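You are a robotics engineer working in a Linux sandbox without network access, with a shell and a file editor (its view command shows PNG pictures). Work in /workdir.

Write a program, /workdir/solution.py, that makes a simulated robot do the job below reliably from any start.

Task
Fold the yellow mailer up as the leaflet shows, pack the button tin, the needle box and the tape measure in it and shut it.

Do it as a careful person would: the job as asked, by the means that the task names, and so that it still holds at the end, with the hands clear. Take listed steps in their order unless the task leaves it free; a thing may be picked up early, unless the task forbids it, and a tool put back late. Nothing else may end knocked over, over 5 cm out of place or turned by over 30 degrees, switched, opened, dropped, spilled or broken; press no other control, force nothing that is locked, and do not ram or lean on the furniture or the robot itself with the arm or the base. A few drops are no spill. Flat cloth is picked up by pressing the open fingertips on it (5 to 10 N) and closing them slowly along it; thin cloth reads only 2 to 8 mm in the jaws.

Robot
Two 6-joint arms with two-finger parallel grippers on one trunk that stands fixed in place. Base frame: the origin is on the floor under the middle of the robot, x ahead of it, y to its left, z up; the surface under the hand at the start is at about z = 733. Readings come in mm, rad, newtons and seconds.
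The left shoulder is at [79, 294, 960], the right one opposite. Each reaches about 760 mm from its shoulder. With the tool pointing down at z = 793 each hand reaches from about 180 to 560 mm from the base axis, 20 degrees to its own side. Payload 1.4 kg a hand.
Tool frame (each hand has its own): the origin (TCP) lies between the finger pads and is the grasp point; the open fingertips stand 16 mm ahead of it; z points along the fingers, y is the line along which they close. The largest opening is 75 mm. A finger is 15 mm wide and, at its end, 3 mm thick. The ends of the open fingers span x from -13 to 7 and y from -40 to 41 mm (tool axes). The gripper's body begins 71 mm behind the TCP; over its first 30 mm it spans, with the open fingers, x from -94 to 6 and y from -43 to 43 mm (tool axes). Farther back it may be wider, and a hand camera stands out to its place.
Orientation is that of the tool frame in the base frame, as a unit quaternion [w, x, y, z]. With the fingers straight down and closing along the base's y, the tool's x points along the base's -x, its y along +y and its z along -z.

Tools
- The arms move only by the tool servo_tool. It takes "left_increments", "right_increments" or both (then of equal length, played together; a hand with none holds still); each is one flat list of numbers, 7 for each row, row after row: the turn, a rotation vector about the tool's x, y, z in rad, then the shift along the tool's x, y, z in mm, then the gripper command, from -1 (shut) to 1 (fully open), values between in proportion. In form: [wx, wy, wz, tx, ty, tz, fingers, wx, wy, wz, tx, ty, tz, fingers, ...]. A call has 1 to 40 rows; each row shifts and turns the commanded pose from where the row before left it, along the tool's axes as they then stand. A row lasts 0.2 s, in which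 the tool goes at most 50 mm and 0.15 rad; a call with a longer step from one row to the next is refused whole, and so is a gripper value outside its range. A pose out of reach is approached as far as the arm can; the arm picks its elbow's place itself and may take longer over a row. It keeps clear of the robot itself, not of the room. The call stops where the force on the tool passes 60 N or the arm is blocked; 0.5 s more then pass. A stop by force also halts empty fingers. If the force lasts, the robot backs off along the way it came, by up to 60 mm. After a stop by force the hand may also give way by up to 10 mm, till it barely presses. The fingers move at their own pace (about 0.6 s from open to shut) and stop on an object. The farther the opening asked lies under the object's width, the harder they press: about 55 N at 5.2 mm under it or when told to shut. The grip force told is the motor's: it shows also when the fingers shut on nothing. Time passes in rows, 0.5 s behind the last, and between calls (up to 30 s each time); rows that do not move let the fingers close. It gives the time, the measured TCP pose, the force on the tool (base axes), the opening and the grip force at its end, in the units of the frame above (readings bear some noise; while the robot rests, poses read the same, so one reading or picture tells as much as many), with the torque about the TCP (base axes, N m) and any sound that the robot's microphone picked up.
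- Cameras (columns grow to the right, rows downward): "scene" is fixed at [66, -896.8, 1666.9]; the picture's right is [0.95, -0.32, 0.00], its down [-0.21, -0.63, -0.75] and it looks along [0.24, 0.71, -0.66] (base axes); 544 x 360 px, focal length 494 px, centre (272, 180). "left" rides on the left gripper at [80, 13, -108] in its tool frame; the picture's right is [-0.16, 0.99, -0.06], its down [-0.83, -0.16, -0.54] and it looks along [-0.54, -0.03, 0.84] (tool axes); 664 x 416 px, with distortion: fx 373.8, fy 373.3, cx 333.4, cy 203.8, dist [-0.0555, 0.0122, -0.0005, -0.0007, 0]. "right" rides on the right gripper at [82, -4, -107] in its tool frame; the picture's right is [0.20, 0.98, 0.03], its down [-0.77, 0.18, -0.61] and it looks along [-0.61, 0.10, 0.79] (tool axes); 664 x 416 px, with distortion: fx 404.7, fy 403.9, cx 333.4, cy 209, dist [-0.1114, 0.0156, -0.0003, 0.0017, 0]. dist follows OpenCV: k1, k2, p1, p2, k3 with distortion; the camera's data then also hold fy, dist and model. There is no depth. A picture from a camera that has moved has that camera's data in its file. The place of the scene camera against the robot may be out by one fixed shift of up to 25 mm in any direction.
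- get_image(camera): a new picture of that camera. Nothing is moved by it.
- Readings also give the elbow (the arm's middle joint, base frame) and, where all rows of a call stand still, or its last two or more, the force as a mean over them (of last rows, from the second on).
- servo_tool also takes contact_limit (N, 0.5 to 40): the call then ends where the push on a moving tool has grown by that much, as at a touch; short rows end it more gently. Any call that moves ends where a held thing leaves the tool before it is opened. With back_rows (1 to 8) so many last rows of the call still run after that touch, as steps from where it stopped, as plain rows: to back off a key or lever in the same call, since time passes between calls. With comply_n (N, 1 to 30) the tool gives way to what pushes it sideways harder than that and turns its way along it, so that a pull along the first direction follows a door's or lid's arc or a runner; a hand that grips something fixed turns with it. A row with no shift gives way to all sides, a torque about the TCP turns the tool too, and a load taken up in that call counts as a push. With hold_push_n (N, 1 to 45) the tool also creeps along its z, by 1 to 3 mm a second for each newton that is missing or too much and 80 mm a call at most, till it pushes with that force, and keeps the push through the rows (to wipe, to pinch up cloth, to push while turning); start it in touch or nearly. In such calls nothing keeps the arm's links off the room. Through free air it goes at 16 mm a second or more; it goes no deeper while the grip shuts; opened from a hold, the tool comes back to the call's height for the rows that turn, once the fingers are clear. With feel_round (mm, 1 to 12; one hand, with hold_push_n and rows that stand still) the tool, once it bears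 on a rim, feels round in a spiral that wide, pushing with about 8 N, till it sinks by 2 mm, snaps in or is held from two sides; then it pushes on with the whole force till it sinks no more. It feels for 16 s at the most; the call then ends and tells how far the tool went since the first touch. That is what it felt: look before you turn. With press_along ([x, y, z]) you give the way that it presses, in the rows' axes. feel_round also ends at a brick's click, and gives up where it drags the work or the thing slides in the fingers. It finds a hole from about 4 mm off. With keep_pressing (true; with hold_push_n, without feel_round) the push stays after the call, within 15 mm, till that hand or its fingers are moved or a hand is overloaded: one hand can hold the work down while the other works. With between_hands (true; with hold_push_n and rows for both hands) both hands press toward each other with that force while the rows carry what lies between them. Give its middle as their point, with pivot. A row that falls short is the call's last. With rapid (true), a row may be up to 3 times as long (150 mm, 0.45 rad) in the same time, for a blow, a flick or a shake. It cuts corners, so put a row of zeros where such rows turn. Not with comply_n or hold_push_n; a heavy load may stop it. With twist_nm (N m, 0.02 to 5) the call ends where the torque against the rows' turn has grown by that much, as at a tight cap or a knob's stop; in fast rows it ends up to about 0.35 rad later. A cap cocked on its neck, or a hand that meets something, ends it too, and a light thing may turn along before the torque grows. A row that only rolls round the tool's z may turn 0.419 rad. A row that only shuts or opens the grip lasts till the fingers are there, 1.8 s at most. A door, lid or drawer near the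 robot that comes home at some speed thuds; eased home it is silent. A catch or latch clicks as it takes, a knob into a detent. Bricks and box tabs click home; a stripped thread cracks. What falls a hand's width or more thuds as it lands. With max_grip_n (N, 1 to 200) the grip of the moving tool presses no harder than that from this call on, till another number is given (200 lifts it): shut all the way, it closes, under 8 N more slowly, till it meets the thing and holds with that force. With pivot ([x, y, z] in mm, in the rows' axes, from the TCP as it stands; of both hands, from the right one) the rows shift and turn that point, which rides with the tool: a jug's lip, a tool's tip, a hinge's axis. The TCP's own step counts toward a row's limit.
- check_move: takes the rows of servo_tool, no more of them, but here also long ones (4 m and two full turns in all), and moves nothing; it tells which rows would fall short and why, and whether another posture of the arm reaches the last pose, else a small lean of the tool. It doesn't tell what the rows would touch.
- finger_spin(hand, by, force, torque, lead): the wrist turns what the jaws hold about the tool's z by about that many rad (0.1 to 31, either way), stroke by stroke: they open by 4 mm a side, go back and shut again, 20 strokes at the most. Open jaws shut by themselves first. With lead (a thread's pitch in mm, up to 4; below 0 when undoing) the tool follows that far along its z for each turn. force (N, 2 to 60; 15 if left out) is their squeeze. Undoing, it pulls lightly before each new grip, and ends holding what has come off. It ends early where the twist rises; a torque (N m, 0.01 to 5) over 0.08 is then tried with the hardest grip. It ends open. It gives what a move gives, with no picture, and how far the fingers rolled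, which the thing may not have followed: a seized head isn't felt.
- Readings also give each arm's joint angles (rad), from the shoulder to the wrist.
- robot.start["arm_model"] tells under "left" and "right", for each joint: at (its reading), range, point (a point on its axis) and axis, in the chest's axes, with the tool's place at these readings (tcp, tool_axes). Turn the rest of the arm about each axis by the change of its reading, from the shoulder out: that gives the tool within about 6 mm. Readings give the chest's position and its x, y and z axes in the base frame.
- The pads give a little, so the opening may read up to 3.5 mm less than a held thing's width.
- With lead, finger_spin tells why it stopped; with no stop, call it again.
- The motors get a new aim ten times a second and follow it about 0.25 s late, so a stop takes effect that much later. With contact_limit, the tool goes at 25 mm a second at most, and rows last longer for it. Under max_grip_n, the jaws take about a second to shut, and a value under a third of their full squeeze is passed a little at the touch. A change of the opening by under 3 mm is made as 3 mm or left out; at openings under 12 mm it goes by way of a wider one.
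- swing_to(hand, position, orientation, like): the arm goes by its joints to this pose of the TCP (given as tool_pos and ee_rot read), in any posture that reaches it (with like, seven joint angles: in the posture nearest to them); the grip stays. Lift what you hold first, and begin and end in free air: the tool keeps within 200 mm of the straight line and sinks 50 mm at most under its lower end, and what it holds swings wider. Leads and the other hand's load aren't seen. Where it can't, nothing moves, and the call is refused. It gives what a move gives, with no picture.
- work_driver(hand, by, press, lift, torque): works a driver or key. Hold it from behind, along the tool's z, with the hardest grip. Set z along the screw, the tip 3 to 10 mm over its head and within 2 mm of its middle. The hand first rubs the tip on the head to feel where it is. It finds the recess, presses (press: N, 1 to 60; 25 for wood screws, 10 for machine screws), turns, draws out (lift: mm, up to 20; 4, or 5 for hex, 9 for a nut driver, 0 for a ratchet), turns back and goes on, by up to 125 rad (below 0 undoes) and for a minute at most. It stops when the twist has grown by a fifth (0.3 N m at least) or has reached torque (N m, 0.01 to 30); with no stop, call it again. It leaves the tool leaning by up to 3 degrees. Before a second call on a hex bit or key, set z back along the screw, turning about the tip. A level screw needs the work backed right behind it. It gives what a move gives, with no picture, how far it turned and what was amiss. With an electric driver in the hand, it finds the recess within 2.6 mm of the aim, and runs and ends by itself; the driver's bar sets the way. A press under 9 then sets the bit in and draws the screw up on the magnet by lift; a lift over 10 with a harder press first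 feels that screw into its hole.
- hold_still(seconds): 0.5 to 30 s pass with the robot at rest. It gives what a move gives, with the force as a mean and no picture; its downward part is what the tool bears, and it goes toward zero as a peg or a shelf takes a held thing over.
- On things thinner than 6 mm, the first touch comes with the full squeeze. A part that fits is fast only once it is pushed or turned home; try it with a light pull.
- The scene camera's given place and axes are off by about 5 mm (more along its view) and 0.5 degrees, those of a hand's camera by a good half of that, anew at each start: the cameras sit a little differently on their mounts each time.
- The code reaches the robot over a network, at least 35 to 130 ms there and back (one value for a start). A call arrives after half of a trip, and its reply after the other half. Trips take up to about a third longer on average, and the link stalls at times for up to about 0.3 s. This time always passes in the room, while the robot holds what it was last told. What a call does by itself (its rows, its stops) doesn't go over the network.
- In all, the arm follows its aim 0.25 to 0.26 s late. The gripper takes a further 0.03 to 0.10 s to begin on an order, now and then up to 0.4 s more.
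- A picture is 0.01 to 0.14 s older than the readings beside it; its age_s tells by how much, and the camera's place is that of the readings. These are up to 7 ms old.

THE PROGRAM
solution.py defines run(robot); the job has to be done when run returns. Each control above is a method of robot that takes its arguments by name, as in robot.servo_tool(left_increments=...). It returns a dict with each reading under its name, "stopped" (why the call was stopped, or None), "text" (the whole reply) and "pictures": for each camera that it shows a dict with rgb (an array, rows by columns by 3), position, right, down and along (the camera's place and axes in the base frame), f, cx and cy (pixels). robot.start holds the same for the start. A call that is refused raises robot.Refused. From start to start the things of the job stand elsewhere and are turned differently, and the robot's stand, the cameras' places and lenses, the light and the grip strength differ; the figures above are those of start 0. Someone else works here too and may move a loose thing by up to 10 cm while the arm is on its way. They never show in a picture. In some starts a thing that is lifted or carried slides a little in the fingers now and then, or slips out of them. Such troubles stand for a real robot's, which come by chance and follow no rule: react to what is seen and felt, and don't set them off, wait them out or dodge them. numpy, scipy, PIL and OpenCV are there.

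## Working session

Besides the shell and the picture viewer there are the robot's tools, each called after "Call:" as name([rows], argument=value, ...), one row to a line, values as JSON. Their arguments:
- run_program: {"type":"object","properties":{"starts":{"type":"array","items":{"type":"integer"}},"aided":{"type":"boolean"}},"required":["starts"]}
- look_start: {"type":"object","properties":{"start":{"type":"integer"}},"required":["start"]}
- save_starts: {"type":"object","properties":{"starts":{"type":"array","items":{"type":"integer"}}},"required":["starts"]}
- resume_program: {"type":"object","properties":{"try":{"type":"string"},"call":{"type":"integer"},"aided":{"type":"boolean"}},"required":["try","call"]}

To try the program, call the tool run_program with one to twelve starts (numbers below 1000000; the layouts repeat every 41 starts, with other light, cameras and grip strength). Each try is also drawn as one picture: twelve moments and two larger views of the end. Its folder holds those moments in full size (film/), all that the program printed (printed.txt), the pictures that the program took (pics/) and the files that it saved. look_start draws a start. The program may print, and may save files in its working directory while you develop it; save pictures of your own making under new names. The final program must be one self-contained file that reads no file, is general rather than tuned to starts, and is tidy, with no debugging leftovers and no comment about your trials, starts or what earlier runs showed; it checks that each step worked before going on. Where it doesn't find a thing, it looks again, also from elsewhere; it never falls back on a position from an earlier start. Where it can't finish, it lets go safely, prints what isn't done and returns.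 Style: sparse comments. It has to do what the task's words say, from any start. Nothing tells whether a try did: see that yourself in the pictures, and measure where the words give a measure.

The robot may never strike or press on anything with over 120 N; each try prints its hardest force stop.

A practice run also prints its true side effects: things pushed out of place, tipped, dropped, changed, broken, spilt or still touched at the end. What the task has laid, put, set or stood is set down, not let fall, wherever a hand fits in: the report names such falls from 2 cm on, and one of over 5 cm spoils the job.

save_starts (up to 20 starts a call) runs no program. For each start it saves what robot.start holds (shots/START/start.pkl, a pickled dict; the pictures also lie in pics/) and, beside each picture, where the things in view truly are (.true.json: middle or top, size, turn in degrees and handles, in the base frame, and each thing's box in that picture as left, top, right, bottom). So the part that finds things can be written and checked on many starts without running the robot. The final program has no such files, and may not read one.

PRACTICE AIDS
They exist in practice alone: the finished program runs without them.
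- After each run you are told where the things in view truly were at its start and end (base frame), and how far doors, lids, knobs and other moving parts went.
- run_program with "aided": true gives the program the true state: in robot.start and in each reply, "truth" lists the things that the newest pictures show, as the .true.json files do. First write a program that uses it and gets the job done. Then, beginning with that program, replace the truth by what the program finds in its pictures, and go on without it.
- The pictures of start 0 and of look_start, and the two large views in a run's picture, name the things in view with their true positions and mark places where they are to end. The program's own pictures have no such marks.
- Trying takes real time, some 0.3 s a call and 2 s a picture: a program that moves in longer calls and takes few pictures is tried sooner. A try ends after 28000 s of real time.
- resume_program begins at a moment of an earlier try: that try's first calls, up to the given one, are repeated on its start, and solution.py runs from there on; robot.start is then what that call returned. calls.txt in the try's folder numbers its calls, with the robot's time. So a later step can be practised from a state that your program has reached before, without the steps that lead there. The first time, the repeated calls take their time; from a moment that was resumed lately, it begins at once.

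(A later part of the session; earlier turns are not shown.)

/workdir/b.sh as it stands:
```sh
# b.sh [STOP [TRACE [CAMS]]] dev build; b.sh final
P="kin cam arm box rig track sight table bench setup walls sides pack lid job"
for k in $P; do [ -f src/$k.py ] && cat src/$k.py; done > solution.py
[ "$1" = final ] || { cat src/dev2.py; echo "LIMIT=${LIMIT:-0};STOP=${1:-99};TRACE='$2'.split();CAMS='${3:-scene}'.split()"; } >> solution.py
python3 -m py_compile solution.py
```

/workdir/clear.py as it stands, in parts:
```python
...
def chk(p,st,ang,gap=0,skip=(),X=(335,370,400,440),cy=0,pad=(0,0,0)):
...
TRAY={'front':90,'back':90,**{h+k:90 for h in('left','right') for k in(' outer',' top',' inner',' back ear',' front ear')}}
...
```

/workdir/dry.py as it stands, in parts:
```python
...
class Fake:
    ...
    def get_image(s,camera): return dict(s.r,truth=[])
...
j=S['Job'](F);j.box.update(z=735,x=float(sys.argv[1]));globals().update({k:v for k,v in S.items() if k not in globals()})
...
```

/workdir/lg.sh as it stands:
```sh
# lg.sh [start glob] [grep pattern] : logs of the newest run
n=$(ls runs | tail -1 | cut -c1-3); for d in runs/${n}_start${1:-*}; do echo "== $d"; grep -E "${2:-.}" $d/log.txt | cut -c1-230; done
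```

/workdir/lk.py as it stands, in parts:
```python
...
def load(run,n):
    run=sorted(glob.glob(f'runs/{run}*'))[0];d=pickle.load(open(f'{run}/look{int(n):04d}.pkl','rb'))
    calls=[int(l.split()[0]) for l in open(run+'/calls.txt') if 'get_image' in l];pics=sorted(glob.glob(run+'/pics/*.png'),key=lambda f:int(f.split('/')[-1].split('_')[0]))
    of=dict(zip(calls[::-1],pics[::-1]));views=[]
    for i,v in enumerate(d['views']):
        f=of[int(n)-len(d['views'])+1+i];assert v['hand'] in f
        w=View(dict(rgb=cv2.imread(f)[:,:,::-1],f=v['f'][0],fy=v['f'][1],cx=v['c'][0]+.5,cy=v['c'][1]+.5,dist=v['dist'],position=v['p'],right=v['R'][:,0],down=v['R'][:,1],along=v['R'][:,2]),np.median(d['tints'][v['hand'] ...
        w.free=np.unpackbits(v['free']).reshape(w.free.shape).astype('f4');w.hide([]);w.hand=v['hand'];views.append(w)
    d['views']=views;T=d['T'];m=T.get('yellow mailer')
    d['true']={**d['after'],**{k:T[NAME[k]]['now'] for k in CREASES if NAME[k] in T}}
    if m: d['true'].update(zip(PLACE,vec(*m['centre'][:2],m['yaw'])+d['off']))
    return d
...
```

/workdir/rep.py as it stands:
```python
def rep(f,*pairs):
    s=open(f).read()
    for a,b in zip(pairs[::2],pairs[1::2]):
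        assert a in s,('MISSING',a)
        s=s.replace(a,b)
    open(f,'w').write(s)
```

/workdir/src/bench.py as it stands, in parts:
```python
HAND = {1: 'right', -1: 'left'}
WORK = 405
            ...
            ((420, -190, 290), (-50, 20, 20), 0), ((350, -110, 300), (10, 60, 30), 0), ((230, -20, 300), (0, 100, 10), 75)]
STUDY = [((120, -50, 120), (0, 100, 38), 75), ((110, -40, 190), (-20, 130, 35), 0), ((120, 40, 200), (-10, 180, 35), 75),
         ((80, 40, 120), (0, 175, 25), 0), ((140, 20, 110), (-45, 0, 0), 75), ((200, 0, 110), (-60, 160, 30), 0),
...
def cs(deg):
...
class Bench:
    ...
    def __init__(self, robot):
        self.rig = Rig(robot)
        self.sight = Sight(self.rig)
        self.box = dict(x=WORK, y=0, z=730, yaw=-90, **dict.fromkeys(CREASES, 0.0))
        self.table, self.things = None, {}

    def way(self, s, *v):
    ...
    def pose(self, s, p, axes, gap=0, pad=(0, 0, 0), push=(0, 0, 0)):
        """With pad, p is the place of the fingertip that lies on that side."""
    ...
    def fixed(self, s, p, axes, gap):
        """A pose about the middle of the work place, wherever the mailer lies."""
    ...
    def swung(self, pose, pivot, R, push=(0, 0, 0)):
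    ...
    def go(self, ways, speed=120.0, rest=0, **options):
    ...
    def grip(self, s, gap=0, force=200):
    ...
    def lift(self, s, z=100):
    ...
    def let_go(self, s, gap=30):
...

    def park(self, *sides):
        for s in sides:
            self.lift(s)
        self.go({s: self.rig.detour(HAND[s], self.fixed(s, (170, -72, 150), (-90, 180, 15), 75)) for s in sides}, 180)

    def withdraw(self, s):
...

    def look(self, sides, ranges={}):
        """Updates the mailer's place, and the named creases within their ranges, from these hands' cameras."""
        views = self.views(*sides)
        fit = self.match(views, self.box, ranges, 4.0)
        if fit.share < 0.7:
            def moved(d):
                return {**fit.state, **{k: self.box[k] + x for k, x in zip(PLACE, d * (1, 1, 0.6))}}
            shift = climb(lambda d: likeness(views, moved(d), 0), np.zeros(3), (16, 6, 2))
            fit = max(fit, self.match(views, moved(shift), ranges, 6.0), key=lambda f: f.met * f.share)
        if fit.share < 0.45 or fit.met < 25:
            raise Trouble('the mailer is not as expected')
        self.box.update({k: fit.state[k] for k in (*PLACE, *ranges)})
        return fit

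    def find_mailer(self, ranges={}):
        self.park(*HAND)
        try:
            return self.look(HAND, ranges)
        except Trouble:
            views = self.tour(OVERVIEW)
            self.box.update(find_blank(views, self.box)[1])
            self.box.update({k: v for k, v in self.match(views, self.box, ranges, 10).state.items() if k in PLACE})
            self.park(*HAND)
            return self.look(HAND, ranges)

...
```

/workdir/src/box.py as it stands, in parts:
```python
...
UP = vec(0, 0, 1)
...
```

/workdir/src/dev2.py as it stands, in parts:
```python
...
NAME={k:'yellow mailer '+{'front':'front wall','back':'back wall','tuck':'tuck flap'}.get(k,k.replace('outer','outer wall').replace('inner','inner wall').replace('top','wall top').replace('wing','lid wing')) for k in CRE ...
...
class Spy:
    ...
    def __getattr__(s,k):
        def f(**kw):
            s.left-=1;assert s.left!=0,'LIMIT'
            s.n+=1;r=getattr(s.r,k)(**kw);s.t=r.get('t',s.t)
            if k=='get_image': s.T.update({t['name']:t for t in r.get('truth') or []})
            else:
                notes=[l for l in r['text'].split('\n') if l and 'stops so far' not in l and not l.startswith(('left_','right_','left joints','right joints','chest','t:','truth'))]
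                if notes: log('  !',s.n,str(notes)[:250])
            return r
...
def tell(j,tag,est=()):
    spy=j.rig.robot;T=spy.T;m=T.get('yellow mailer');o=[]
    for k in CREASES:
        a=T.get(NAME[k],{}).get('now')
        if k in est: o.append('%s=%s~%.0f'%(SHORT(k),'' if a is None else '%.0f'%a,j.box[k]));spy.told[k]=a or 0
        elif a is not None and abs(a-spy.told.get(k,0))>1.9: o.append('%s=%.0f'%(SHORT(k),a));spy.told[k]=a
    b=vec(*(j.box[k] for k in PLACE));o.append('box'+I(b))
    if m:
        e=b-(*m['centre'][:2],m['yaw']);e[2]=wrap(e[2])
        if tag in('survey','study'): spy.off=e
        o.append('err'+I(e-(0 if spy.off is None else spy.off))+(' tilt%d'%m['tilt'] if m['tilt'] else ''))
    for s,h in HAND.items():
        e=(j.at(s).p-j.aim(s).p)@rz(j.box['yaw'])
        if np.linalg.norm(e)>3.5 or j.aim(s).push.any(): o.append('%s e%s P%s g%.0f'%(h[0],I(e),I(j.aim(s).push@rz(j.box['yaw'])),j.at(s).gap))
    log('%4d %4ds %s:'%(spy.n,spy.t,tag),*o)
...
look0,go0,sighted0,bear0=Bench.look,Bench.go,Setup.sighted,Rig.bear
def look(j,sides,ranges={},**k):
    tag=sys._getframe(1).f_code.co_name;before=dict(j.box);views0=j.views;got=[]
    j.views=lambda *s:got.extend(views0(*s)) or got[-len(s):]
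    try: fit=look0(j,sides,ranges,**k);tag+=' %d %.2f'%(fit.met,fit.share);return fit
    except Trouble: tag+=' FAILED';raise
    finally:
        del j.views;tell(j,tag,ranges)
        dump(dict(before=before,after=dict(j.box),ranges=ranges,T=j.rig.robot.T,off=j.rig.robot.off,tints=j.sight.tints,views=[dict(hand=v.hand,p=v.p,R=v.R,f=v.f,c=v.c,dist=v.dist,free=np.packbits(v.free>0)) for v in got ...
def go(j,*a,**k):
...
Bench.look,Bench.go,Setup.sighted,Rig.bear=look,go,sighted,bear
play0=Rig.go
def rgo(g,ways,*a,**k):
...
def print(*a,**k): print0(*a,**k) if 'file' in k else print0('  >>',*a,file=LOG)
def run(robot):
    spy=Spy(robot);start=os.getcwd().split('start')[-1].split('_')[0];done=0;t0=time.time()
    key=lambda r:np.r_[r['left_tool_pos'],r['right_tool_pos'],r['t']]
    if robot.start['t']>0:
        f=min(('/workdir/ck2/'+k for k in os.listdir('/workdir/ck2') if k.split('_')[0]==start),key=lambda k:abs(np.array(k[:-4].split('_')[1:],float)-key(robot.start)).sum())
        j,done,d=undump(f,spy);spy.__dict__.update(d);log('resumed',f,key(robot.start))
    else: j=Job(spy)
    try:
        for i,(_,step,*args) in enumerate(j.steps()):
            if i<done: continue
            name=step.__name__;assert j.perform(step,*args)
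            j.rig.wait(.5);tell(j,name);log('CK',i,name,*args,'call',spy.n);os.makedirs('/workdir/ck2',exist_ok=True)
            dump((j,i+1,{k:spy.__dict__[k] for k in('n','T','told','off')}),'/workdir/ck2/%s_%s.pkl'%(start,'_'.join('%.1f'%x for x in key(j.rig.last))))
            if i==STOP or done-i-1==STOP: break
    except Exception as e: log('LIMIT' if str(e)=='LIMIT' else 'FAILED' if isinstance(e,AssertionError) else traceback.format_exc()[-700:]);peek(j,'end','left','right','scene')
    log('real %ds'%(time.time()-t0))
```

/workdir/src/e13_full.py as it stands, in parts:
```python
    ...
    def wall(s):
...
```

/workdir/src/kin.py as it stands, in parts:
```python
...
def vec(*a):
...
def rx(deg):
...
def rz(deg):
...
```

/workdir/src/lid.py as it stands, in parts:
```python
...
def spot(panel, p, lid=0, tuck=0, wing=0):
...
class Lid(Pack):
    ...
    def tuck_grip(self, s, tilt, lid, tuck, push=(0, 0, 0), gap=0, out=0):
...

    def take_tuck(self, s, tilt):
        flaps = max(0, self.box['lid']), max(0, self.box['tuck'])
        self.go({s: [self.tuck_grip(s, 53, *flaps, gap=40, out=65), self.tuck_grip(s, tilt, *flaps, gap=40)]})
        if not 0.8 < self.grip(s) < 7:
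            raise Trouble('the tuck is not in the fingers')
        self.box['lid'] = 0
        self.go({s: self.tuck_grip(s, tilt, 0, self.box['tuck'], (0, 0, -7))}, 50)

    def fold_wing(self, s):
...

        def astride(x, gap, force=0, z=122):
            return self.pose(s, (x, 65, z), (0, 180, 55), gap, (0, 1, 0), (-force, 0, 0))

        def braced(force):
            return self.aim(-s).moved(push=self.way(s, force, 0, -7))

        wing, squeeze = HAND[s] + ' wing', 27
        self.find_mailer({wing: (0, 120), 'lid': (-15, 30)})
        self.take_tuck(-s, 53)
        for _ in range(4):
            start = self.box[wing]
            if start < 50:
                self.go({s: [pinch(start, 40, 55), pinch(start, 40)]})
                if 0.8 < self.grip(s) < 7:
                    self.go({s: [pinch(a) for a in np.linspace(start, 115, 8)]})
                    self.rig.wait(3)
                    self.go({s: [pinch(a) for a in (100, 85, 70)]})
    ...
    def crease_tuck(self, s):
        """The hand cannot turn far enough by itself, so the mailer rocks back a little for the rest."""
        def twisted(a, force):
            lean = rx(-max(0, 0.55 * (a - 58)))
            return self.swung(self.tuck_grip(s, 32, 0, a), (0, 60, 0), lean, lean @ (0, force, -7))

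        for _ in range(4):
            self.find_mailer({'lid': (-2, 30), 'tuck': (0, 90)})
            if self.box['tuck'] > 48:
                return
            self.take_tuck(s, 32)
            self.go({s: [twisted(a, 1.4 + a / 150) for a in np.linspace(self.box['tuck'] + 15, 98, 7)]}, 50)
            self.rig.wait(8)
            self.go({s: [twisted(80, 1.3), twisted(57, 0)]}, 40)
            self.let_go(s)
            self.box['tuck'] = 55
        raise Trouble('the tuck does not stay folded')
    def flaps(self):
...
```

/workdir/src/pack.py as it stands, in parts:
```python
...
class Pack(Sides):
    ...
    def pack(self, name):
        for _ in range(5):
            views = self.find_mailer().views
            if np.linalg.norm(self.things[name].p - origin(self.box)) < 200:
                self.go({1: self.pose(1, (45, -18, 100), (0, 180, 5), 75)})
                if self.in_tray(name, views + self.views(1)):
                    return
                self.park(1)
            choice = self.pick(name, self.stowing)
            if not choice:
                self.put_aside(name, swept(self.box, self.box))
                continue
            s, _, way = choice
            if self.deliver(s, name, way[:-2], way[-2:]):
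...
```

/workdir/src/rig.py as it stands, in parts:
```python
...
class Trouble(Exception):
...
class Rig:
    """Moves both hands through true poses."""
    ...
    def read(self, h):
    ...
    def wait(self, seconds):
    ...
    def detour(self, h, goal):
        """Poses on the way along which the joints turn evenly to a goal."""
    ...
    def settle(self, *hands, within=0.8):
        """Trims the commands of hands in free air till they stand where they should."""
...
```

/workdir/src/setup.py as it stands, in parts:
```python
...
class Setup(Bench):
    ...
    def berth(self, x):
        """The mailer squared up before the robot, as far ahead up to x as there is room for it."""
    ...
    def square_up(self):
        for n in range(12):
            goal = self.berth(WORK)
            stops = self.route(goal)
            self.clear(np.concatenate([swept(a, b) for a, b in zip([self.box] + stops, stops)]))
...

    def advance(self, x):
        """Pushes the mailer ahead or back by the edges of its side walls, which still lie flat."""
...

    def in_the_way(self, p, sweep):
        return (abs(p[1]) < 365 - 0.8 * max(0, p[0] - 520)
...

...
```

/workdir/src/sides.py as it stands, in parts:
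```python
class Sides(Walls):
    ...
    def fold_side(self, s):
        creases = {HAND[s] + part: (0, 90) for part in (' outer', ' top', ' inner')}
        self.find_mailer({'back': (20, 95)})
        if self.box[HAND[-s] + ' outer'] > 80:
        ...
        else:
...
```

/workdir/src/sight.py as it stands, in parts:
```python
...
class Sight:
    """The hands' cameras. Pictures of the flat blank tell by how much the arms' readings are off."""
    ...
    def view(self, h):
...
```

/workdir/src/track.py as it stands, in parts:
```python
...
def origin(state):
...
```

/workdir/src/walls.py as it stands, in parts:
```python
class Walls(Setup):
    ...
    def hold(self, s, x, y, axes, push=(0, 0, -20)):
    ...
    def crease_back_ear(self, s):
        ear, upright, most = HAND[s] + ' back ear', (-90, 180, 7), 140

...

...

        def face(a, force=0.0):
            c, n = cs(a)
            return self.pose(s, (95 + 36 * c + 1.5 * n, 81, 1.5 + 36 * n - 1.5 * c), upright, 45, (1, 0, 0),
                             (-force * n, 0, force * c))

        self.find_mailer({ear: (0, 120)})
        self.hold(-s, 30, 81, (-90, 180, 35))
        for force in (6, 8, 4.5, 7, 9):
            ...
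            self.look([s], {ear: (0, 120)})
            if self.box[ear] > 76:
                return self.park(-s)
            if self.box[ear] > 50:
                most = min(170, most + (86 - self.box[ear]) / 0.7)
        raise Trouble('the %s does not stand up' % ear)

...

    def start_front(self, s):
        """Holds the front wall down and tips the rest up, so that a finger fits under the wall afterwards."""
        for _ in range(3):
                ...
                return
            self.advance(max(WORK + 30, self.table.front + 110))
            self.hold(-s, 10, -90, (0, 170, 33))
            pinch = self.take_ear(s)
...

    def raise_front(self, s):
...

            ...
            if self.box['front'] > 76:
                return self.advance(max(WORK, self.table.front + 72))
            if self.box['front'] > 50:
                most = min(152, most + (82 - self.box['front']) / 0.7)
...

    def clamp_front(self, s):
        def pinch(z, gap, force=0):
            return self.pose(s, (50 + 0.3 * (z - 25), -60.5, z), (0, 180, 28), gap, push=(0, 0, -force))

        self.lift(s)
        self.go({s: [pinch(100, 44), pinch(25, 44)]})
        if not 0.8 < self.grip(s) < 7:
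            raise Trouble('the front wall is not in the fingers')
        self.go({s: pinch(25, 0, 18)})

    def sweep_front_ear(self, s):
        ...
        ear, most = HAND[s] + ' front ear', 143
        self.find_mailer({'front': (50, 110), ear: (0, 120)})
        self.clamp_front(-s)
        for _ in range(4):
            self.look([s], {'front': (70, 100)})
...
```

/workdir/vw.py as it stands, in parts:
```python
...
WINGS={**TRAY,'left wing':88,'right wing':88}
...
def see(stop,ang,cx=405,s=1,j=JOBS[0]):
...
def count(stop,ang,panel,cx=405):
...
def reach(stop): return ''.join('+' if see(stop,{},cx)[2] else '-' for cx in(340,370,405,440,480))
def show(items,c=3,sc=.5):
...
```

```bash
cd /workdir && python3 - <<'E'
from rep import rep
import re
s=open('src/setup.py').read()
a=s.index("    def advance(self, x):");b=s.index("    def in_the_way(")
open('src/setup.py','w').write(s[:a]+s[b:])
rep('src/setup.py',"goal = self.berth(WORK)\n","goal = self.berth(WORK - 8)\n")
rep('src/bench.py',"""        self.table, self.things = None, {}
""","""        self.table, self.things, self.post = None, {}, OVER_TRAY
""","""STUDY = [""","""OVER_TRAY = (170, -88, 150), (-90, 180, 15), 75
BESIDE_LID = (190, -58, 195), (-30, 150, 29), 75
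STUDY = [""",
"""        self.go({s: self.rig.detour(HAND[s], self.fixed(s, (170, -72, 150), (-90, 180, 15), 75)) for s in sides}, 180)
""","""        shift = np.clip(origin(self.box) - (WORK, 0, 0), (-70, -30, 0), (50, 30, 0))
        self.go({s: self.rig.detour(HAND[s], self.fixed(s, *self.post).moved(shift)) for s in sides}, 180)
""")
rep('src/walls.py',"(-90, 180, 7), 140","(-90, 180, 7), 148",
"""            c, n = cs(a)
            return self.pose(s, (95 + 36 * c + 1.5 * n, 81, 1.5 + 36 * n - 1.5 * c), upright, 45, (1, 0, 0),
                             (-force * n, 0, force * c))
""","""            (c, n), over = cs(a), np.clip((a - 70) / 50, 0, 1)
            return self.pose(s, (95 + 36 * c + 1.5 * n, 81, 1.5 + 36 * n - 1.5 * c), (-90, 180, 7 + 15 * over),
                             45 - 10 * over, (1, 0, 0), (-force * n, 0, force * c))
""","self.hold(-s, 30, 81, (-90, 180, 35))","self.hold(-s, 28, 81, (0, 170, 33))",
"""            if self.box[ear] > 76:
                return self.park(-s)
            if self.box[ear] > 50:
                most = min(170, most + (86 - self.box[ear]) / 0.7)
""","""            if self.box[ear] > 85:
                return self.park(-s)
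            if self.box[ear] > 50:
                most = min(170, most + (95 - self.box[ear]) / 0.7)
""",
"""    def start_front(self, s):
""","""    def advance(self, s):
        \"\"\"Pushes the mailer ahead by its back wall, to make room for the work on the front wall.\"\"\"
        def at(y, z=20):
            return self.pose(s, (0, y, z), (-90, 90, 30), 70)

        ahead = self.berth(max(WORK + 30, self.table.front + 110))['x'] - self.box['x']
        if ahead > 8:
            self.withdraw(-s)
            self.go({s: [at(10, 100), at(40)]})
            self.box.update(x=self.box['x'] + ahead, y=0.0, yaw=-90.0)
            self.go({s: [at(54 + 19 / np.tan(np.radians(self.box['back']))), at(40), at(10, 100)]}, 50)
            self.find_mailer()

    def start_front(self, s):
""","            self.advance(max(WORK + 30, self.table.front + 110))\n","            self.advance(-s)\n",
"                return self.advance(max(WORK, self.table.front + 72))\n","                return\n",
"""    def clamp_front(self, s):
        def pinch(z, gap, force=0):
            return self.pose(s, (50 + 0.3 * (z - 25), -60.5, z), (0, 180, 28), gap, push=(0, 0, -force))

        self.lift(s)
        self.go({s: [pinch(100, 44), pinch(25, 44)]})
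        if not 0.8 < self.grip(s) < 7:
            raise Trouble('the front wall is not in the fingers')
        self.go({s: pinch(25, 0, 18)})
""","""    def on_front(self, s, z=25, gap=0, force=0):
        return self.pose(s, (50 + 0.3 * (z - 25), -60.5, z), (0, 180, 28), gap, push=(0, 0, -force))

    def clamp_front(self, s, force):
        self.lift(s)
        self.go({s: [self.on_front(s, 100, 44), self.on_front(s, 25, 44)]})
        if not 0.8 < self.grip(s) < 7:
            raise Trouble('the front wall is not in the fingers')
        self.go({s: self.on_front(s, force=force)})

    def centre_tray(self, ranges={}):
        \"\"\"Finds the tray, and brings it back before the robot by its front wall if it has strayed.\"\"\"
        for _ in range(3):
            fit = self.find_mailer(ranges)
            goal = self.berth(max(WORK, self.table.front + 72))
            if self.box['lid'] > 22 or (abs(origin(goal) - origin(self.box)).max() < 13 and abs(self.box['yaw'] + 90) < 5):
                return fit
            s = 1 if self.box['yaw'] + 90 + self.box['y'] / 3 < 0 else -1
            self.clamp_front(s, 0)
            self.box = goal
            self.go({s: self.on_front(s)}, 60, rest=1)
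            self.rig.settle(HAND[s], within=3)
            self.let_go(s)
        return self.find_mailer(ranges)
""","""        self.find_mailer({'front': (50, 110), ear: (0, 120)})
        self.clamp_front(-s)
""","""        self.centre_tray({'front': (50, 110), ear: (0, 120)})
        self.clamp_front(-s, 18)
""")
rep('src/sides.py',"self.find_mailer({'back': (20, 95)})","self.centre_tray({'back': (20, 95)})")
rep('src/pack.py',"self.find_mailer().views","self.centre_tray().views")
rep('src/lid.py',"""        self.find_mailer({wing: (0, 120), 'lid': (-15, 30)})
""","""        self.post = BESIDE_LID
        self.centre_tray({wing: (0, 120), 'lid': (-2, 40)})
""","""        def twisted(a, force):
            lean = rx(-max(0, 0.55 * (a - 58)))
            return self.swung(self.tuck_grip(s, 32, 0, a), (0, 60, 0), lean, lean @ (0, force, -7))

        for _ in range(4):
            self.find_mailer({'lid': (-2, 30), 'tuck': (0, 90)})
            if self.box['tuck'] > 48:
                return
            self.take_tuck(s, 32)
            self.go({s: [twisted(a, 1.4 + a / 150) for a in np.linspace(self.box['tuck'] + 15, 98, 7)]}, 50)
            self.rig.wait(8)
            self.go({s: [twisted(80, 1.3), twisted(57, 0)]}, 40)
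            self.let_go(s)
""","""        def twist(a, force):
            lean = rx(-max(0, 0.55 * (a - 58)))
            self.go({s: self.swung(self.tuck_grip(s, 32, 0, a), (0, 60, 0), lean, lean @ (0, force, -4)),
                     -s: self.swung(self.on_front(-s), (0, 60, 0), lean, lean @ (0, -force, 0))}, 50)

        for _ in range(4):
            self.centre_tray({'lid': (-2, 40), 'tuck': (0, 90)})
            if self.box['tuck'] > 48:
                return
            self.clamp_front(-s, 0)
            self.take_tuck(s, 32)
            for a in np.linspace(self.box['tuck'] + 15, 98, 7):
                twist(a, 1.4 + a / 150)
            self.rig.wait(8)
            twist(80, 1.3)
            twist(57, 0)
            self.let_go(s)
            self.let_go(-s)
""")
E
sh b.sh; for x in 330 365 397 410; do python3 dry.py $x 2>&1 | tail -3; done; for x in 392 418; do python3 dry.py $x "$(cat d5.py)" 2>&1 | tail -8; done
```

```text
<crease_back_ear> <crease_back_ear> <raise_back> <start_front> <raise_front> <sweep_front_ear> <sweep_front_ear> <fold_side> <fold_side> end ; 
<crease_back_ear> <crease_back_ear> <raise_back> <start_front> <raise_front> <sweep_front_ear> <sweep_front_ear> <fold_side> <fold_side> end ; 
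<crease_back_ear> <crease_back_ear> <raise_back> <start_front> <raise_front> <sweep_front_ear> <sweep_front_ear> <fold_side> <fold_side> end ; 
<crease_back_ear> <crease_back_ear> <raise_back> <start_front> <raise_front> <sweep_front_ear> <sweep_front_ear> <fold_side> <fold_side> end ; 

<fold_wing> 
<fold_wing> 
<crease_tuck> twist+2 {'cc': 23}; twist+2 {'cc': 23}; twist+2 {'cc': 24}; twist+2 {'cc': 33}; 
<shut> steer_tuck+2 {'cc': 33}; steer_tuck+2 {'cc': 32}; steer_tuck+2 {'cc': 31}; steer_tuck+2 {'cc': 30}; steer_tuck+2 {'cc': 27}; steer_tuck+2 {'cc': 25}; tuck_in+16 {'cc': 30}; steer_tuck+2 {'cc': 35}; steer_tuck+2 {'cc': 34}; steer_tuck+2 {'cc': 34}; end ; 

<fold_wing> 
<fold_wing> 
<crease_tuck> twist+2 {'cc': 23}; twist+2 {'cc': 23}; twist+2 {'cc': 24}; twist+2 {'cc': 33}; 
<shut> steer_tuck+2 {'cc': 33}; steer_tuck+2 {'cc': 32}; steer_tuck+2 {'cc': 31}; steer_tuck+2 {'cc': 30}; steer_tuck+2 {'cc': 27}; steer_tuck+2 {'cc': 25}; tuck_in+16 {'cc': 30}; steer_tuck+2 {'cc': 35}; steer_tuck+2 {'cc': 34}; steer_tuck+2 {'cc': 34}; end ; 
```

```bash
cd /workdir && python3 - <<'E'
from rep import rep
rep('src/walls.py',"(50 + 0.3 * (z - 25), -60.5, z), (0, 180, 28)","(49 + 0.3 * (z - 25), -60.5, z), (0, 180, 34)")
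E
sh b.sh; for x in 397; do python3 dry.py $x 2>&1 | tail -3; done; for x in 392 418; do python3 dry.py $x "$(cat d5.py)" 2>&1 | grep crease; done
cat > t.py <<'E'
exec(open('clear.py').read())
chk((28,81,4),(0,170,33),{'right back ear':98},skip=('back',))
chk((49,-60.5,25),(0,180,34),{**TRAY,'right wing':88,'tuck':90},44,skip=('front',))
chk((49,-60.5,25),(0,180,34),{**TRAY,'right wing':88,'tuck':55,'lid':20},44,skip=('front',))
chk((49,-60.5,25),(0,180,34),{**TRAY,'right wing':88,'tuck':55,'lid':10},44,skip=('front',))
for b in (37,60): chk((0,54+19/np.tan(np.radians(b)),20),(-90,90,30),{'back':b,'right back ear':98},70)
chk((190,-58,195),(-30,150,29),{**TRAY},75)
E
python3 t.py
```

```text
<crease_back_ear> <crease_back_ear> <raise_back> <start_front> <raise_front> <sweep_front_ear> <sweep_front_ear> <fold_side> <fold_side> end ; 
<crease_tuck> twist+2 {'cc': 32}; twist+2 {'cc': 31}; twist+2 {'cc': 32}; 
<crease_tuck> twist+2 {'cc': 32}; twist+2 {'cc': 31}; twist+2 {'cc': 32}; 
[28 81  4] (0, 170, 33)   64:4    62:5    60:5    40:s  {}
[ 49 -60  25] (0, 180, 34)   36:2    43:2    50:2    59:4  {}
[ 49 -60  25] (0, 180, 34)   36:2    43:2    50:2    59:4  {'tuck/body': -1, 'tuck/wrist': 0, 'right wing/fin': 5, 'right wing/body': 1}
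[ 49 -60  25] (0, 180, 34)   36:2    43:2    50:2    59:4  {}
[ 0 79 20] (-90, 90, 30)   67:4    64:s    52:s    34:s  {'back/fin': 1}
[ 0 65 20] (-90, 90, 30)   66:4    68:4    58:s    40:s  {'back/fin': 0}
[190 -58 195] (-30, 150, 29)   40:3    42:3    42:3    42:3  {}
```

```bash
cd /workdir && python3 - <<'E'
from rep import rep
rep('src/walls.py',"self.box['lid'] > 22","self.box['lid'] > 14")
rep('src/lid.py',"""            self.clamp_front(-s, 0)
            self.take_tuck(s, 32)
""","""            self.take_tuck(s, 32, 2)
            self.clamp_front(-s, 0)
""","def take_tuck(self, s, tilt):","def take_tuck(self, s, tilt, force):","self.take_tuck(-s, 53)","self.take_tuck(-s, 53, 7)",
"self.go({s: self.tuck_grip(s, tilt, 0, self.box['tuck'], (0, 0, -7))}, 50)","self.go({s: [self.tuck_grip(s, tilt, 0, flaps[1], -push * UP) for push in (0, force)]}, 50)")
rep('src/dev2.py',"s.T.update({t['name']:t for t in r.get('truth') or []})","s.T.update({t['name']:dict(t,n=s.n) for t in r.get('truth') or []})",
"'' if a is None else '%.0f'%a,","'' if a is None or T[NAME[k]].get('n',0)<spy.n-2 else '%.0f'%a,",
"            j.rig.wait(.5);tell(j,name);","            spy.T and spy.get_image(camera='scene');j.rig.wait(.5);tell(j,name);",
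"if np.linalg.norm(e)>3.5 or","if np.linalg.norm(e)>7 or")
E
sh b.sh -2
```

```text
(no output)
```

Call:
resume_program(try="094_start2", call=768, aided=true)

```text
start 2: the program ran to its end; ended at 1309 s after 69 calls; force stops 0; side effects: none; picture: runs/099_start2/film.png
truly, at the start (base frame, mm): yellow mailer middle [437.0, -53.0, 734.0], turned 151.0 degrees; button tin middle [419.0, -336.0, 743.0], turned -101.0 degrees; yellow mailer inside top [435.0, -57.0, 735.0], turned 151.0 degrees; needle box middle [426.0, 322.0, 742.0], turned 106.0 degrees; tape measure middle [273.0, 272.0, 742.0], turned -146.0 degrees; yellow mailer right back ear middle [289.0, -69.0, 734.0], turned to 0.0 degrees (shut 90.0, open 0.0); yellow mailer right lid wing middle [259.0, -152.0, 734.0], turned to 0.0 degrees (shut 90.0, open 0.0); yellow mailer back wall middle [394.0, -129.0, 734.0], turned to -0.0 degrees (shut 90.0, open 0.0); yellow mailer lid middle [353.0, -203.0, 734.0], turned to -0.0 degrees (shut 90.0, open 0.0); yellow mailer right outer wall middle [327.0, 8.0, 734.0], turned to -0.0 degrees (shut 90.0, open 0.0); yellow mailer right wall top middle [300.0, 23.0, 734.0], turned to 0.0 degrees (shut 90.0, open 0.0); yellow mailer right inner wall middle [273.0, 38.0, 734.0], turned to 0.0 degrees (shut 90.0, open 0.0); yellow mailer right front ear middle [373.0, 80.0, 734.0], turned to -0.0 degrees (shut 90.0, open 0.0); yellow mailer tuck flap middle [313.0, -274.0, 734.0], turned to -0.0 degrees (shut 90.0, open 0.0); yellow mailer left lid wing middle [446.0, -257.0, 734.0], turned to 0.0 degrees (shut 90.0, open 0.0); yellow mailer left back ear middle [501.0, -187.0, 734.0], turned to 0.0 degrees (shut 90.0, open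 0.0)
truly, at the end (base frame, mm): yellow mailer middle [390.0, 1.0, 734.0], turned -90.0 degrees; button tin middle [423.0, -50.0, 746.0], turned -9.0 degrees; yellow mailer inside top [394.0, 1.0, 735.0], turned -90.0 degrees; needle box middle [409.0, 15.0, 745.0], turned 178.0 degrees; tape measure middle [425.0, 55.0, 745.0], turned -171.0 degrees; yellow mailer right lid wing middle [431.0, -87.0, 848.0], turned to 86.9 degrees (shut 90.0, open 0.0); yellow mailer left lid wing middle [432.0, 89.0, 848.0], turned to 86.9 degrees (shut 90.0, open 0.0); yellow mailer right wall top middle [390.0, -94.0, 789.0], turned to 81.3 degrees (shut 90.0, open 0.0); yellow mailer left wall top middle [391.0, 97.0, 789.0], turned to 86.0 degrees (shut 90.0, open 0.0); yellow mailer right outer wall middle [390.0, -97.0, 762.0], turned to 89.6 degrees (shut 90.0, open 0.0); yellow mailer right inner wall middle [390.0, -90.0, 763.0], turned to 97.9 degrees (shut 90.0, open 0.0); yellow mailer left outer wall middle [391.0, 100.0, 762.0], turned to 89.5 degrees (shut 90.0, open 0.0); yellow mailer left inner wall middle [391.0, 93.0, 762.0], turned to 93.3 degrees (shut 90.0, open 0.0); yellow mailer tuck flap middle [432.0, 1.0, 916.0], turned to 59.4 degrees (shut 90.0, open 0.0); yellow mailer right back ear middle [423.0, -94.0, 760.0], turned to 89.5 degrees (shut 90.0, open 0.0); yellow mailer left back ear middle [424.0, 96.0, 760.0], turned to 89.5 degrees (shut 90.0, open 0.0)
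truly, parts that move: yellow mailer right back ear turns from 90 (shut) to 0 (open) degrees: 0 at the start, 0 to 149.3 on the way, 89.5 at the end; yellow mailer right lid wing turns from 90 (shut) to 0 (open) degrees: 0 at the start, 0 to 152.7 on the way, 86.9 at the end; yellow mailer back wall turns from 90 (shut) to 0 (open) degrees: -0 at the start, -0 to 91.4 on the way, 89.4 at the end; yellow mailer lid turns from 90 (shut) to 0 (open) degrees: -0 at the start, -2.6 to 2.3 on the way, -0.9 at the end; yellow mailer right outer wall turns from 90 (shut) to 0 (open) degrees: -0 at the start, -0 to 90.7 on the way, 89.6 at the end; yellow mailer right wall top turns from 90 (shut) to 0 (open) degrees: 0 at the start, 0 to 98.8 on the way, 81.3 at the end; yellow mailer right inner wall turns from 90 (shut) to 0 (open) degrees: 0 at the start, 0 to 109.3 on the way, 97.9 at the end; yellow mailer right front ear turns from 90 (shut) to 0 (open) degrees: -0 at the start, -2.3 to 161.6 on the way, 89.5 at the end
```

```bash
cd /workdir && sh lg.sh | cut -c1-170
```

```text
== runs/099_start2
resumed /workdir/ck2/2_472.7_101.3_953.9_330.6_-176.3_894.8_1190.8.pkl [ 472.7  101.5  953.8  330.7 -176.5  895.  1190.8]
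 772 1194s find_mailer 976 0.86: lid=~-2 LW=-0~-1 box(424,-17,-85) err(1,-1,-1)
 785 1211s find_mailer 967 0.86: lid=~-2 LW=-0~-2 box(406,2,-90) err(2,0,0)
 802 1254s fold_wing 501 0.89: LW=87~87 box(404,1,-91) err(1,-2,-1) r e(3,-1,-3) P(0,0,-7) g2
 806 1259s fold_wing: box(404,1,-91) err(3,0,-1)
CK 16 fold_wing -1 call 806
 810 1262s find_mailer 1026 0.88: lid=~-2 tuck=0~-1 box(402,1,-91) err(2,0,-1)
 835 1305s find_mailer 1086 0.83: lid=~-2 tuck=59~79 box(395,-1,-91) err(2,0,-1)
 837 1309s crease_tuck: box(395,-1,-91) err(2,0,-1)
CK 17 crease_tuck 1 call 837
real 227s
```

```bash
cd /workdir && python3 lk.py 099 835
```

```text
835 1086 0.83 before x=402(394) y=1(-1) tuck=55(59) Rt=90(81) Ri=90(98) Lt=90(86) Li=90(93) | after tuck=79(59) Rt=89(81) Ri=87(98) Lt=91(86) Li=89(93)
```

View /workdir/pics/m.png

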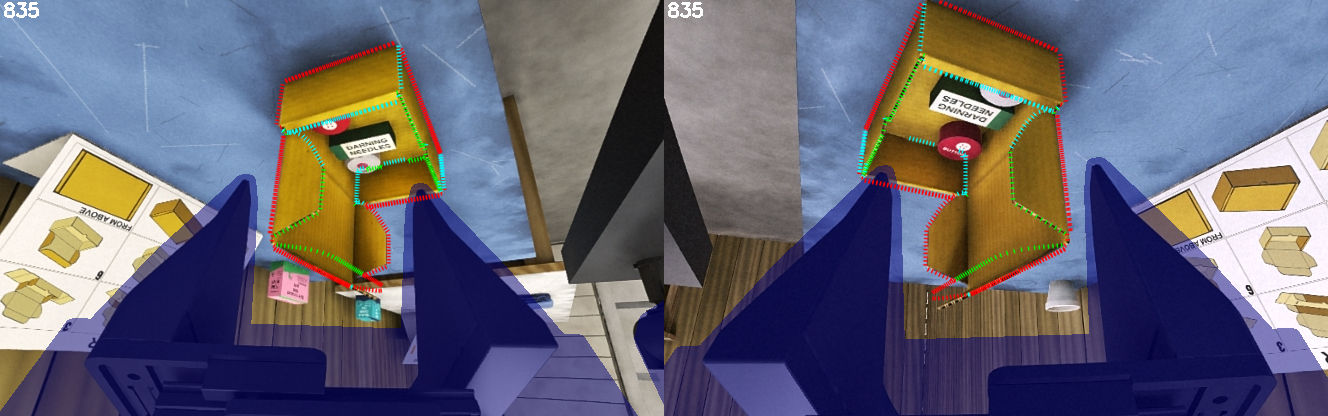

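```bash
cd /workdir; cat > t.py <<'E'
exec(open('vw.py').read())
L=[((190,-58,195),(-30,150,29),75),((190,-50,150),(-28,152,45),75),((190,-50,135),(-28,152,52),75),((185,-45,145),(-25,155,50),75),((185,-70,140),(-35,145,48),75),((175,-20,150),(-15,165,48),75)]
for st in L:
    v=see(st,{})[0];c=(v.p-vec(405,0,735))@rz(-90)
    print(st,reach(st),c.round(),'edge-on',[round(np.degrees(np.arctan2(*((c-spot('tuck',vec(0,228.7,0),l)[0])[1:]*(-1,1))))-l) for l in(0,15,30,45)],'tuck',[count(st,{**WINGS,'lid':l,'tuck':t},'tuck') for l,t in((0,0),(0,55),(0,75),(30,0),(30,70),(55,70))],'wing',[count(st,{**TRAY,'right wing':a,'left wing':a},' wing') for a in(0,60,90)],'all',count(st,WINGS,''))
show([(st,{**WINGS,'tuck':59}) for st in L])
E
python3 t.py 2>&1 | sed 's/np.int64(\([0-9]*\))/\1/g'
```

```text
((190, -58, 195), (-30, 150, 29), 75) +++++ [ 306. -120.  262.] edge-on [63, 43, 19, -7] tuck [50, 28, 95, 40, 57, 11] wing [21, 54, 47] all 405
((190, -50, 150), (-28, 152, 45), 75) +++++ [ 320. -114.  178.] edge-on [88, 71, 49, 21] tuck [57, 54, 52, 27, 48, 14] wing [20, 58, 36] all 351
((190, -50, 135), (-28, 152, 52), 75) +++++ [ 322. -115.  145.] edge-on [98, 84, 65, 40] tuck [57, 54, 54, 38, 0, 19] wing [19, 47, 43] all 315
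((185, -45, 145), (-25, 155, 50), 75) +++++ [ 320. -103.  160.] edge-on [94, 78, 57, 29] tuck [57, 54, 44, 26, 28, 17] wing [20, 41, 26] all 305
((185, -70, 140), (-35, 145, 48), 75) -++++ [ 307. -150.  161.] edge-on [93, 77, 58, 35] tuck [57, 54, 54, 34, 61, 60] wing [18, 57, 43] all 352
((175, -20, 150), (-15, 165, 48), 75) +++++ [317. -53. 171.] edge-on [90, 73, 45, -2] tuck [44, 23, 12, 22, 11, 21] wing [21, 42, 15] all 182
```

View /workdir/pics/m.png

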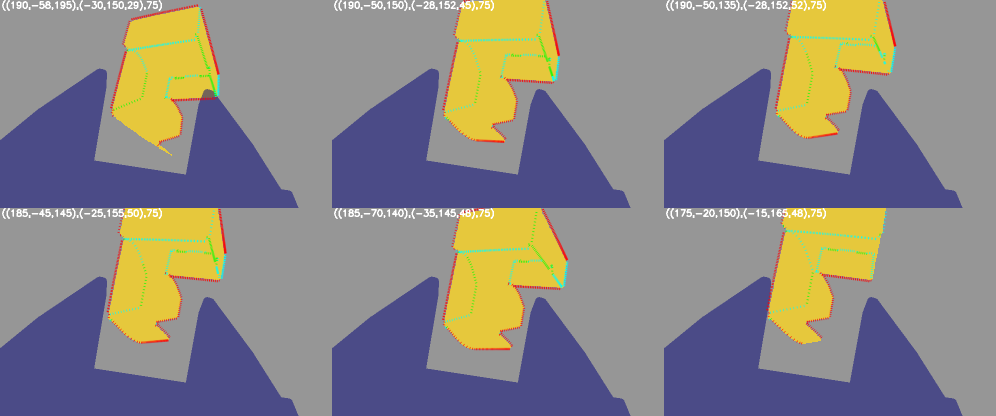

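```bash
cd /workdir && python3 - <<'E'
from rep import rep
rep('src/bench.py',"""OVER_TRAY = (170, -88, 150), (-90, 180, 15), 75
BESIDE_LID = (190, -58, 195), (-30, 150, 29), 75
""","""OVER_TRAY = [((170, -88, 150), (-90, 180, 15), 75)]
BESIDE_LID = [((190, -58, 195), (-30, 150, 29), 75), ((190, -58, 122), (-30, 150, 42), 75)]
""","self.post = None, {}, OVER_TRAY","self.posts = None, {}, OVER_TRAY","def park(self, *sides):","def park(self, *sides, post=0):","*self.post)","*self.posts[post])",
"""    def look(self, sides, ranges={}):""","""    def look(self, sides, ranges={}, earlier=[]):""",
"        views = self.views(*sides)\n        fit = self.match","        views = earlier + self.views(*sides)\n        fit = self.match",
"""        self.park(*HAND)
        try:
            return self.look(HAND, ranges)
""","""        def look_round():
            views = []
            for post in range(1, len(self.posts)):
                self.park(*HAND, post=post)
                views += self.views(*HAND)
            self.park(*HAND)
            return self.look(HAND, ranges, views)

        try:
            return look_round()
""","""            self.park(*HAND)
            return self.look(HAND, ranges)
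""","""            return look_round()
""")
rep('src/lid.py',"self.post = ","self.posts = ")
rep('src/dev2.py',"def look(j,sides,ranges={},**k):","def look(j,sides,ranges={},earlier=[],**k):","got=[]","got=list(earlier)","look0(j,sides,ranges,**k)","look0(j,sides,ranges,earlier,**k)","dict(hand=v.hand,p=v.p","dict(n=v.n,hand=v.hand,p=v.p",
"play0=Rig.go","view0=Sight.view\ndef view(t,h):\n    v=view0(t,h);v.n=t.rig.robot.n;return v\nSight.view=view\nplay0=Rig.go",
"spy.__dict__.update(d);","spy.__dict__.update(d);j.posts=BESIDE_LID if done>15 else OVER_TRAY;")
rep('lk.py',"f=of[int(n)-len(d['views'])+1+i]","f=of[v.get('n',int(n)-len(d['views'])+1+i)]")
E
sh b.sh; python3 dry.py 397; python3 dry.py 392 "$(cat d5.py)" | cut -c1-150
```

```text
<crease_back_ear> <crease_back_ear> <raise_back> <start_front> <raise_front> <sweep_front_ear> <sweep_front_ear> <fold_side> <fold_side> end ; 

<fold_wing> 
<fold_wing> 
<crease_tuck> twist+2 {'cc': 32}; twist+2 {'cc': 31}; twist+2 {'cc': 32}; 
<shut> steer_tuck+2 {'cc': 33}; steer_tuck+2 {'cc': 32}; steer_tuck+2 {'cc': 31}; steer_tuck+2 {'cc': 30}; steer_tuck+2 {'cc': 27}; steer_tuck+2 {'cc'
```

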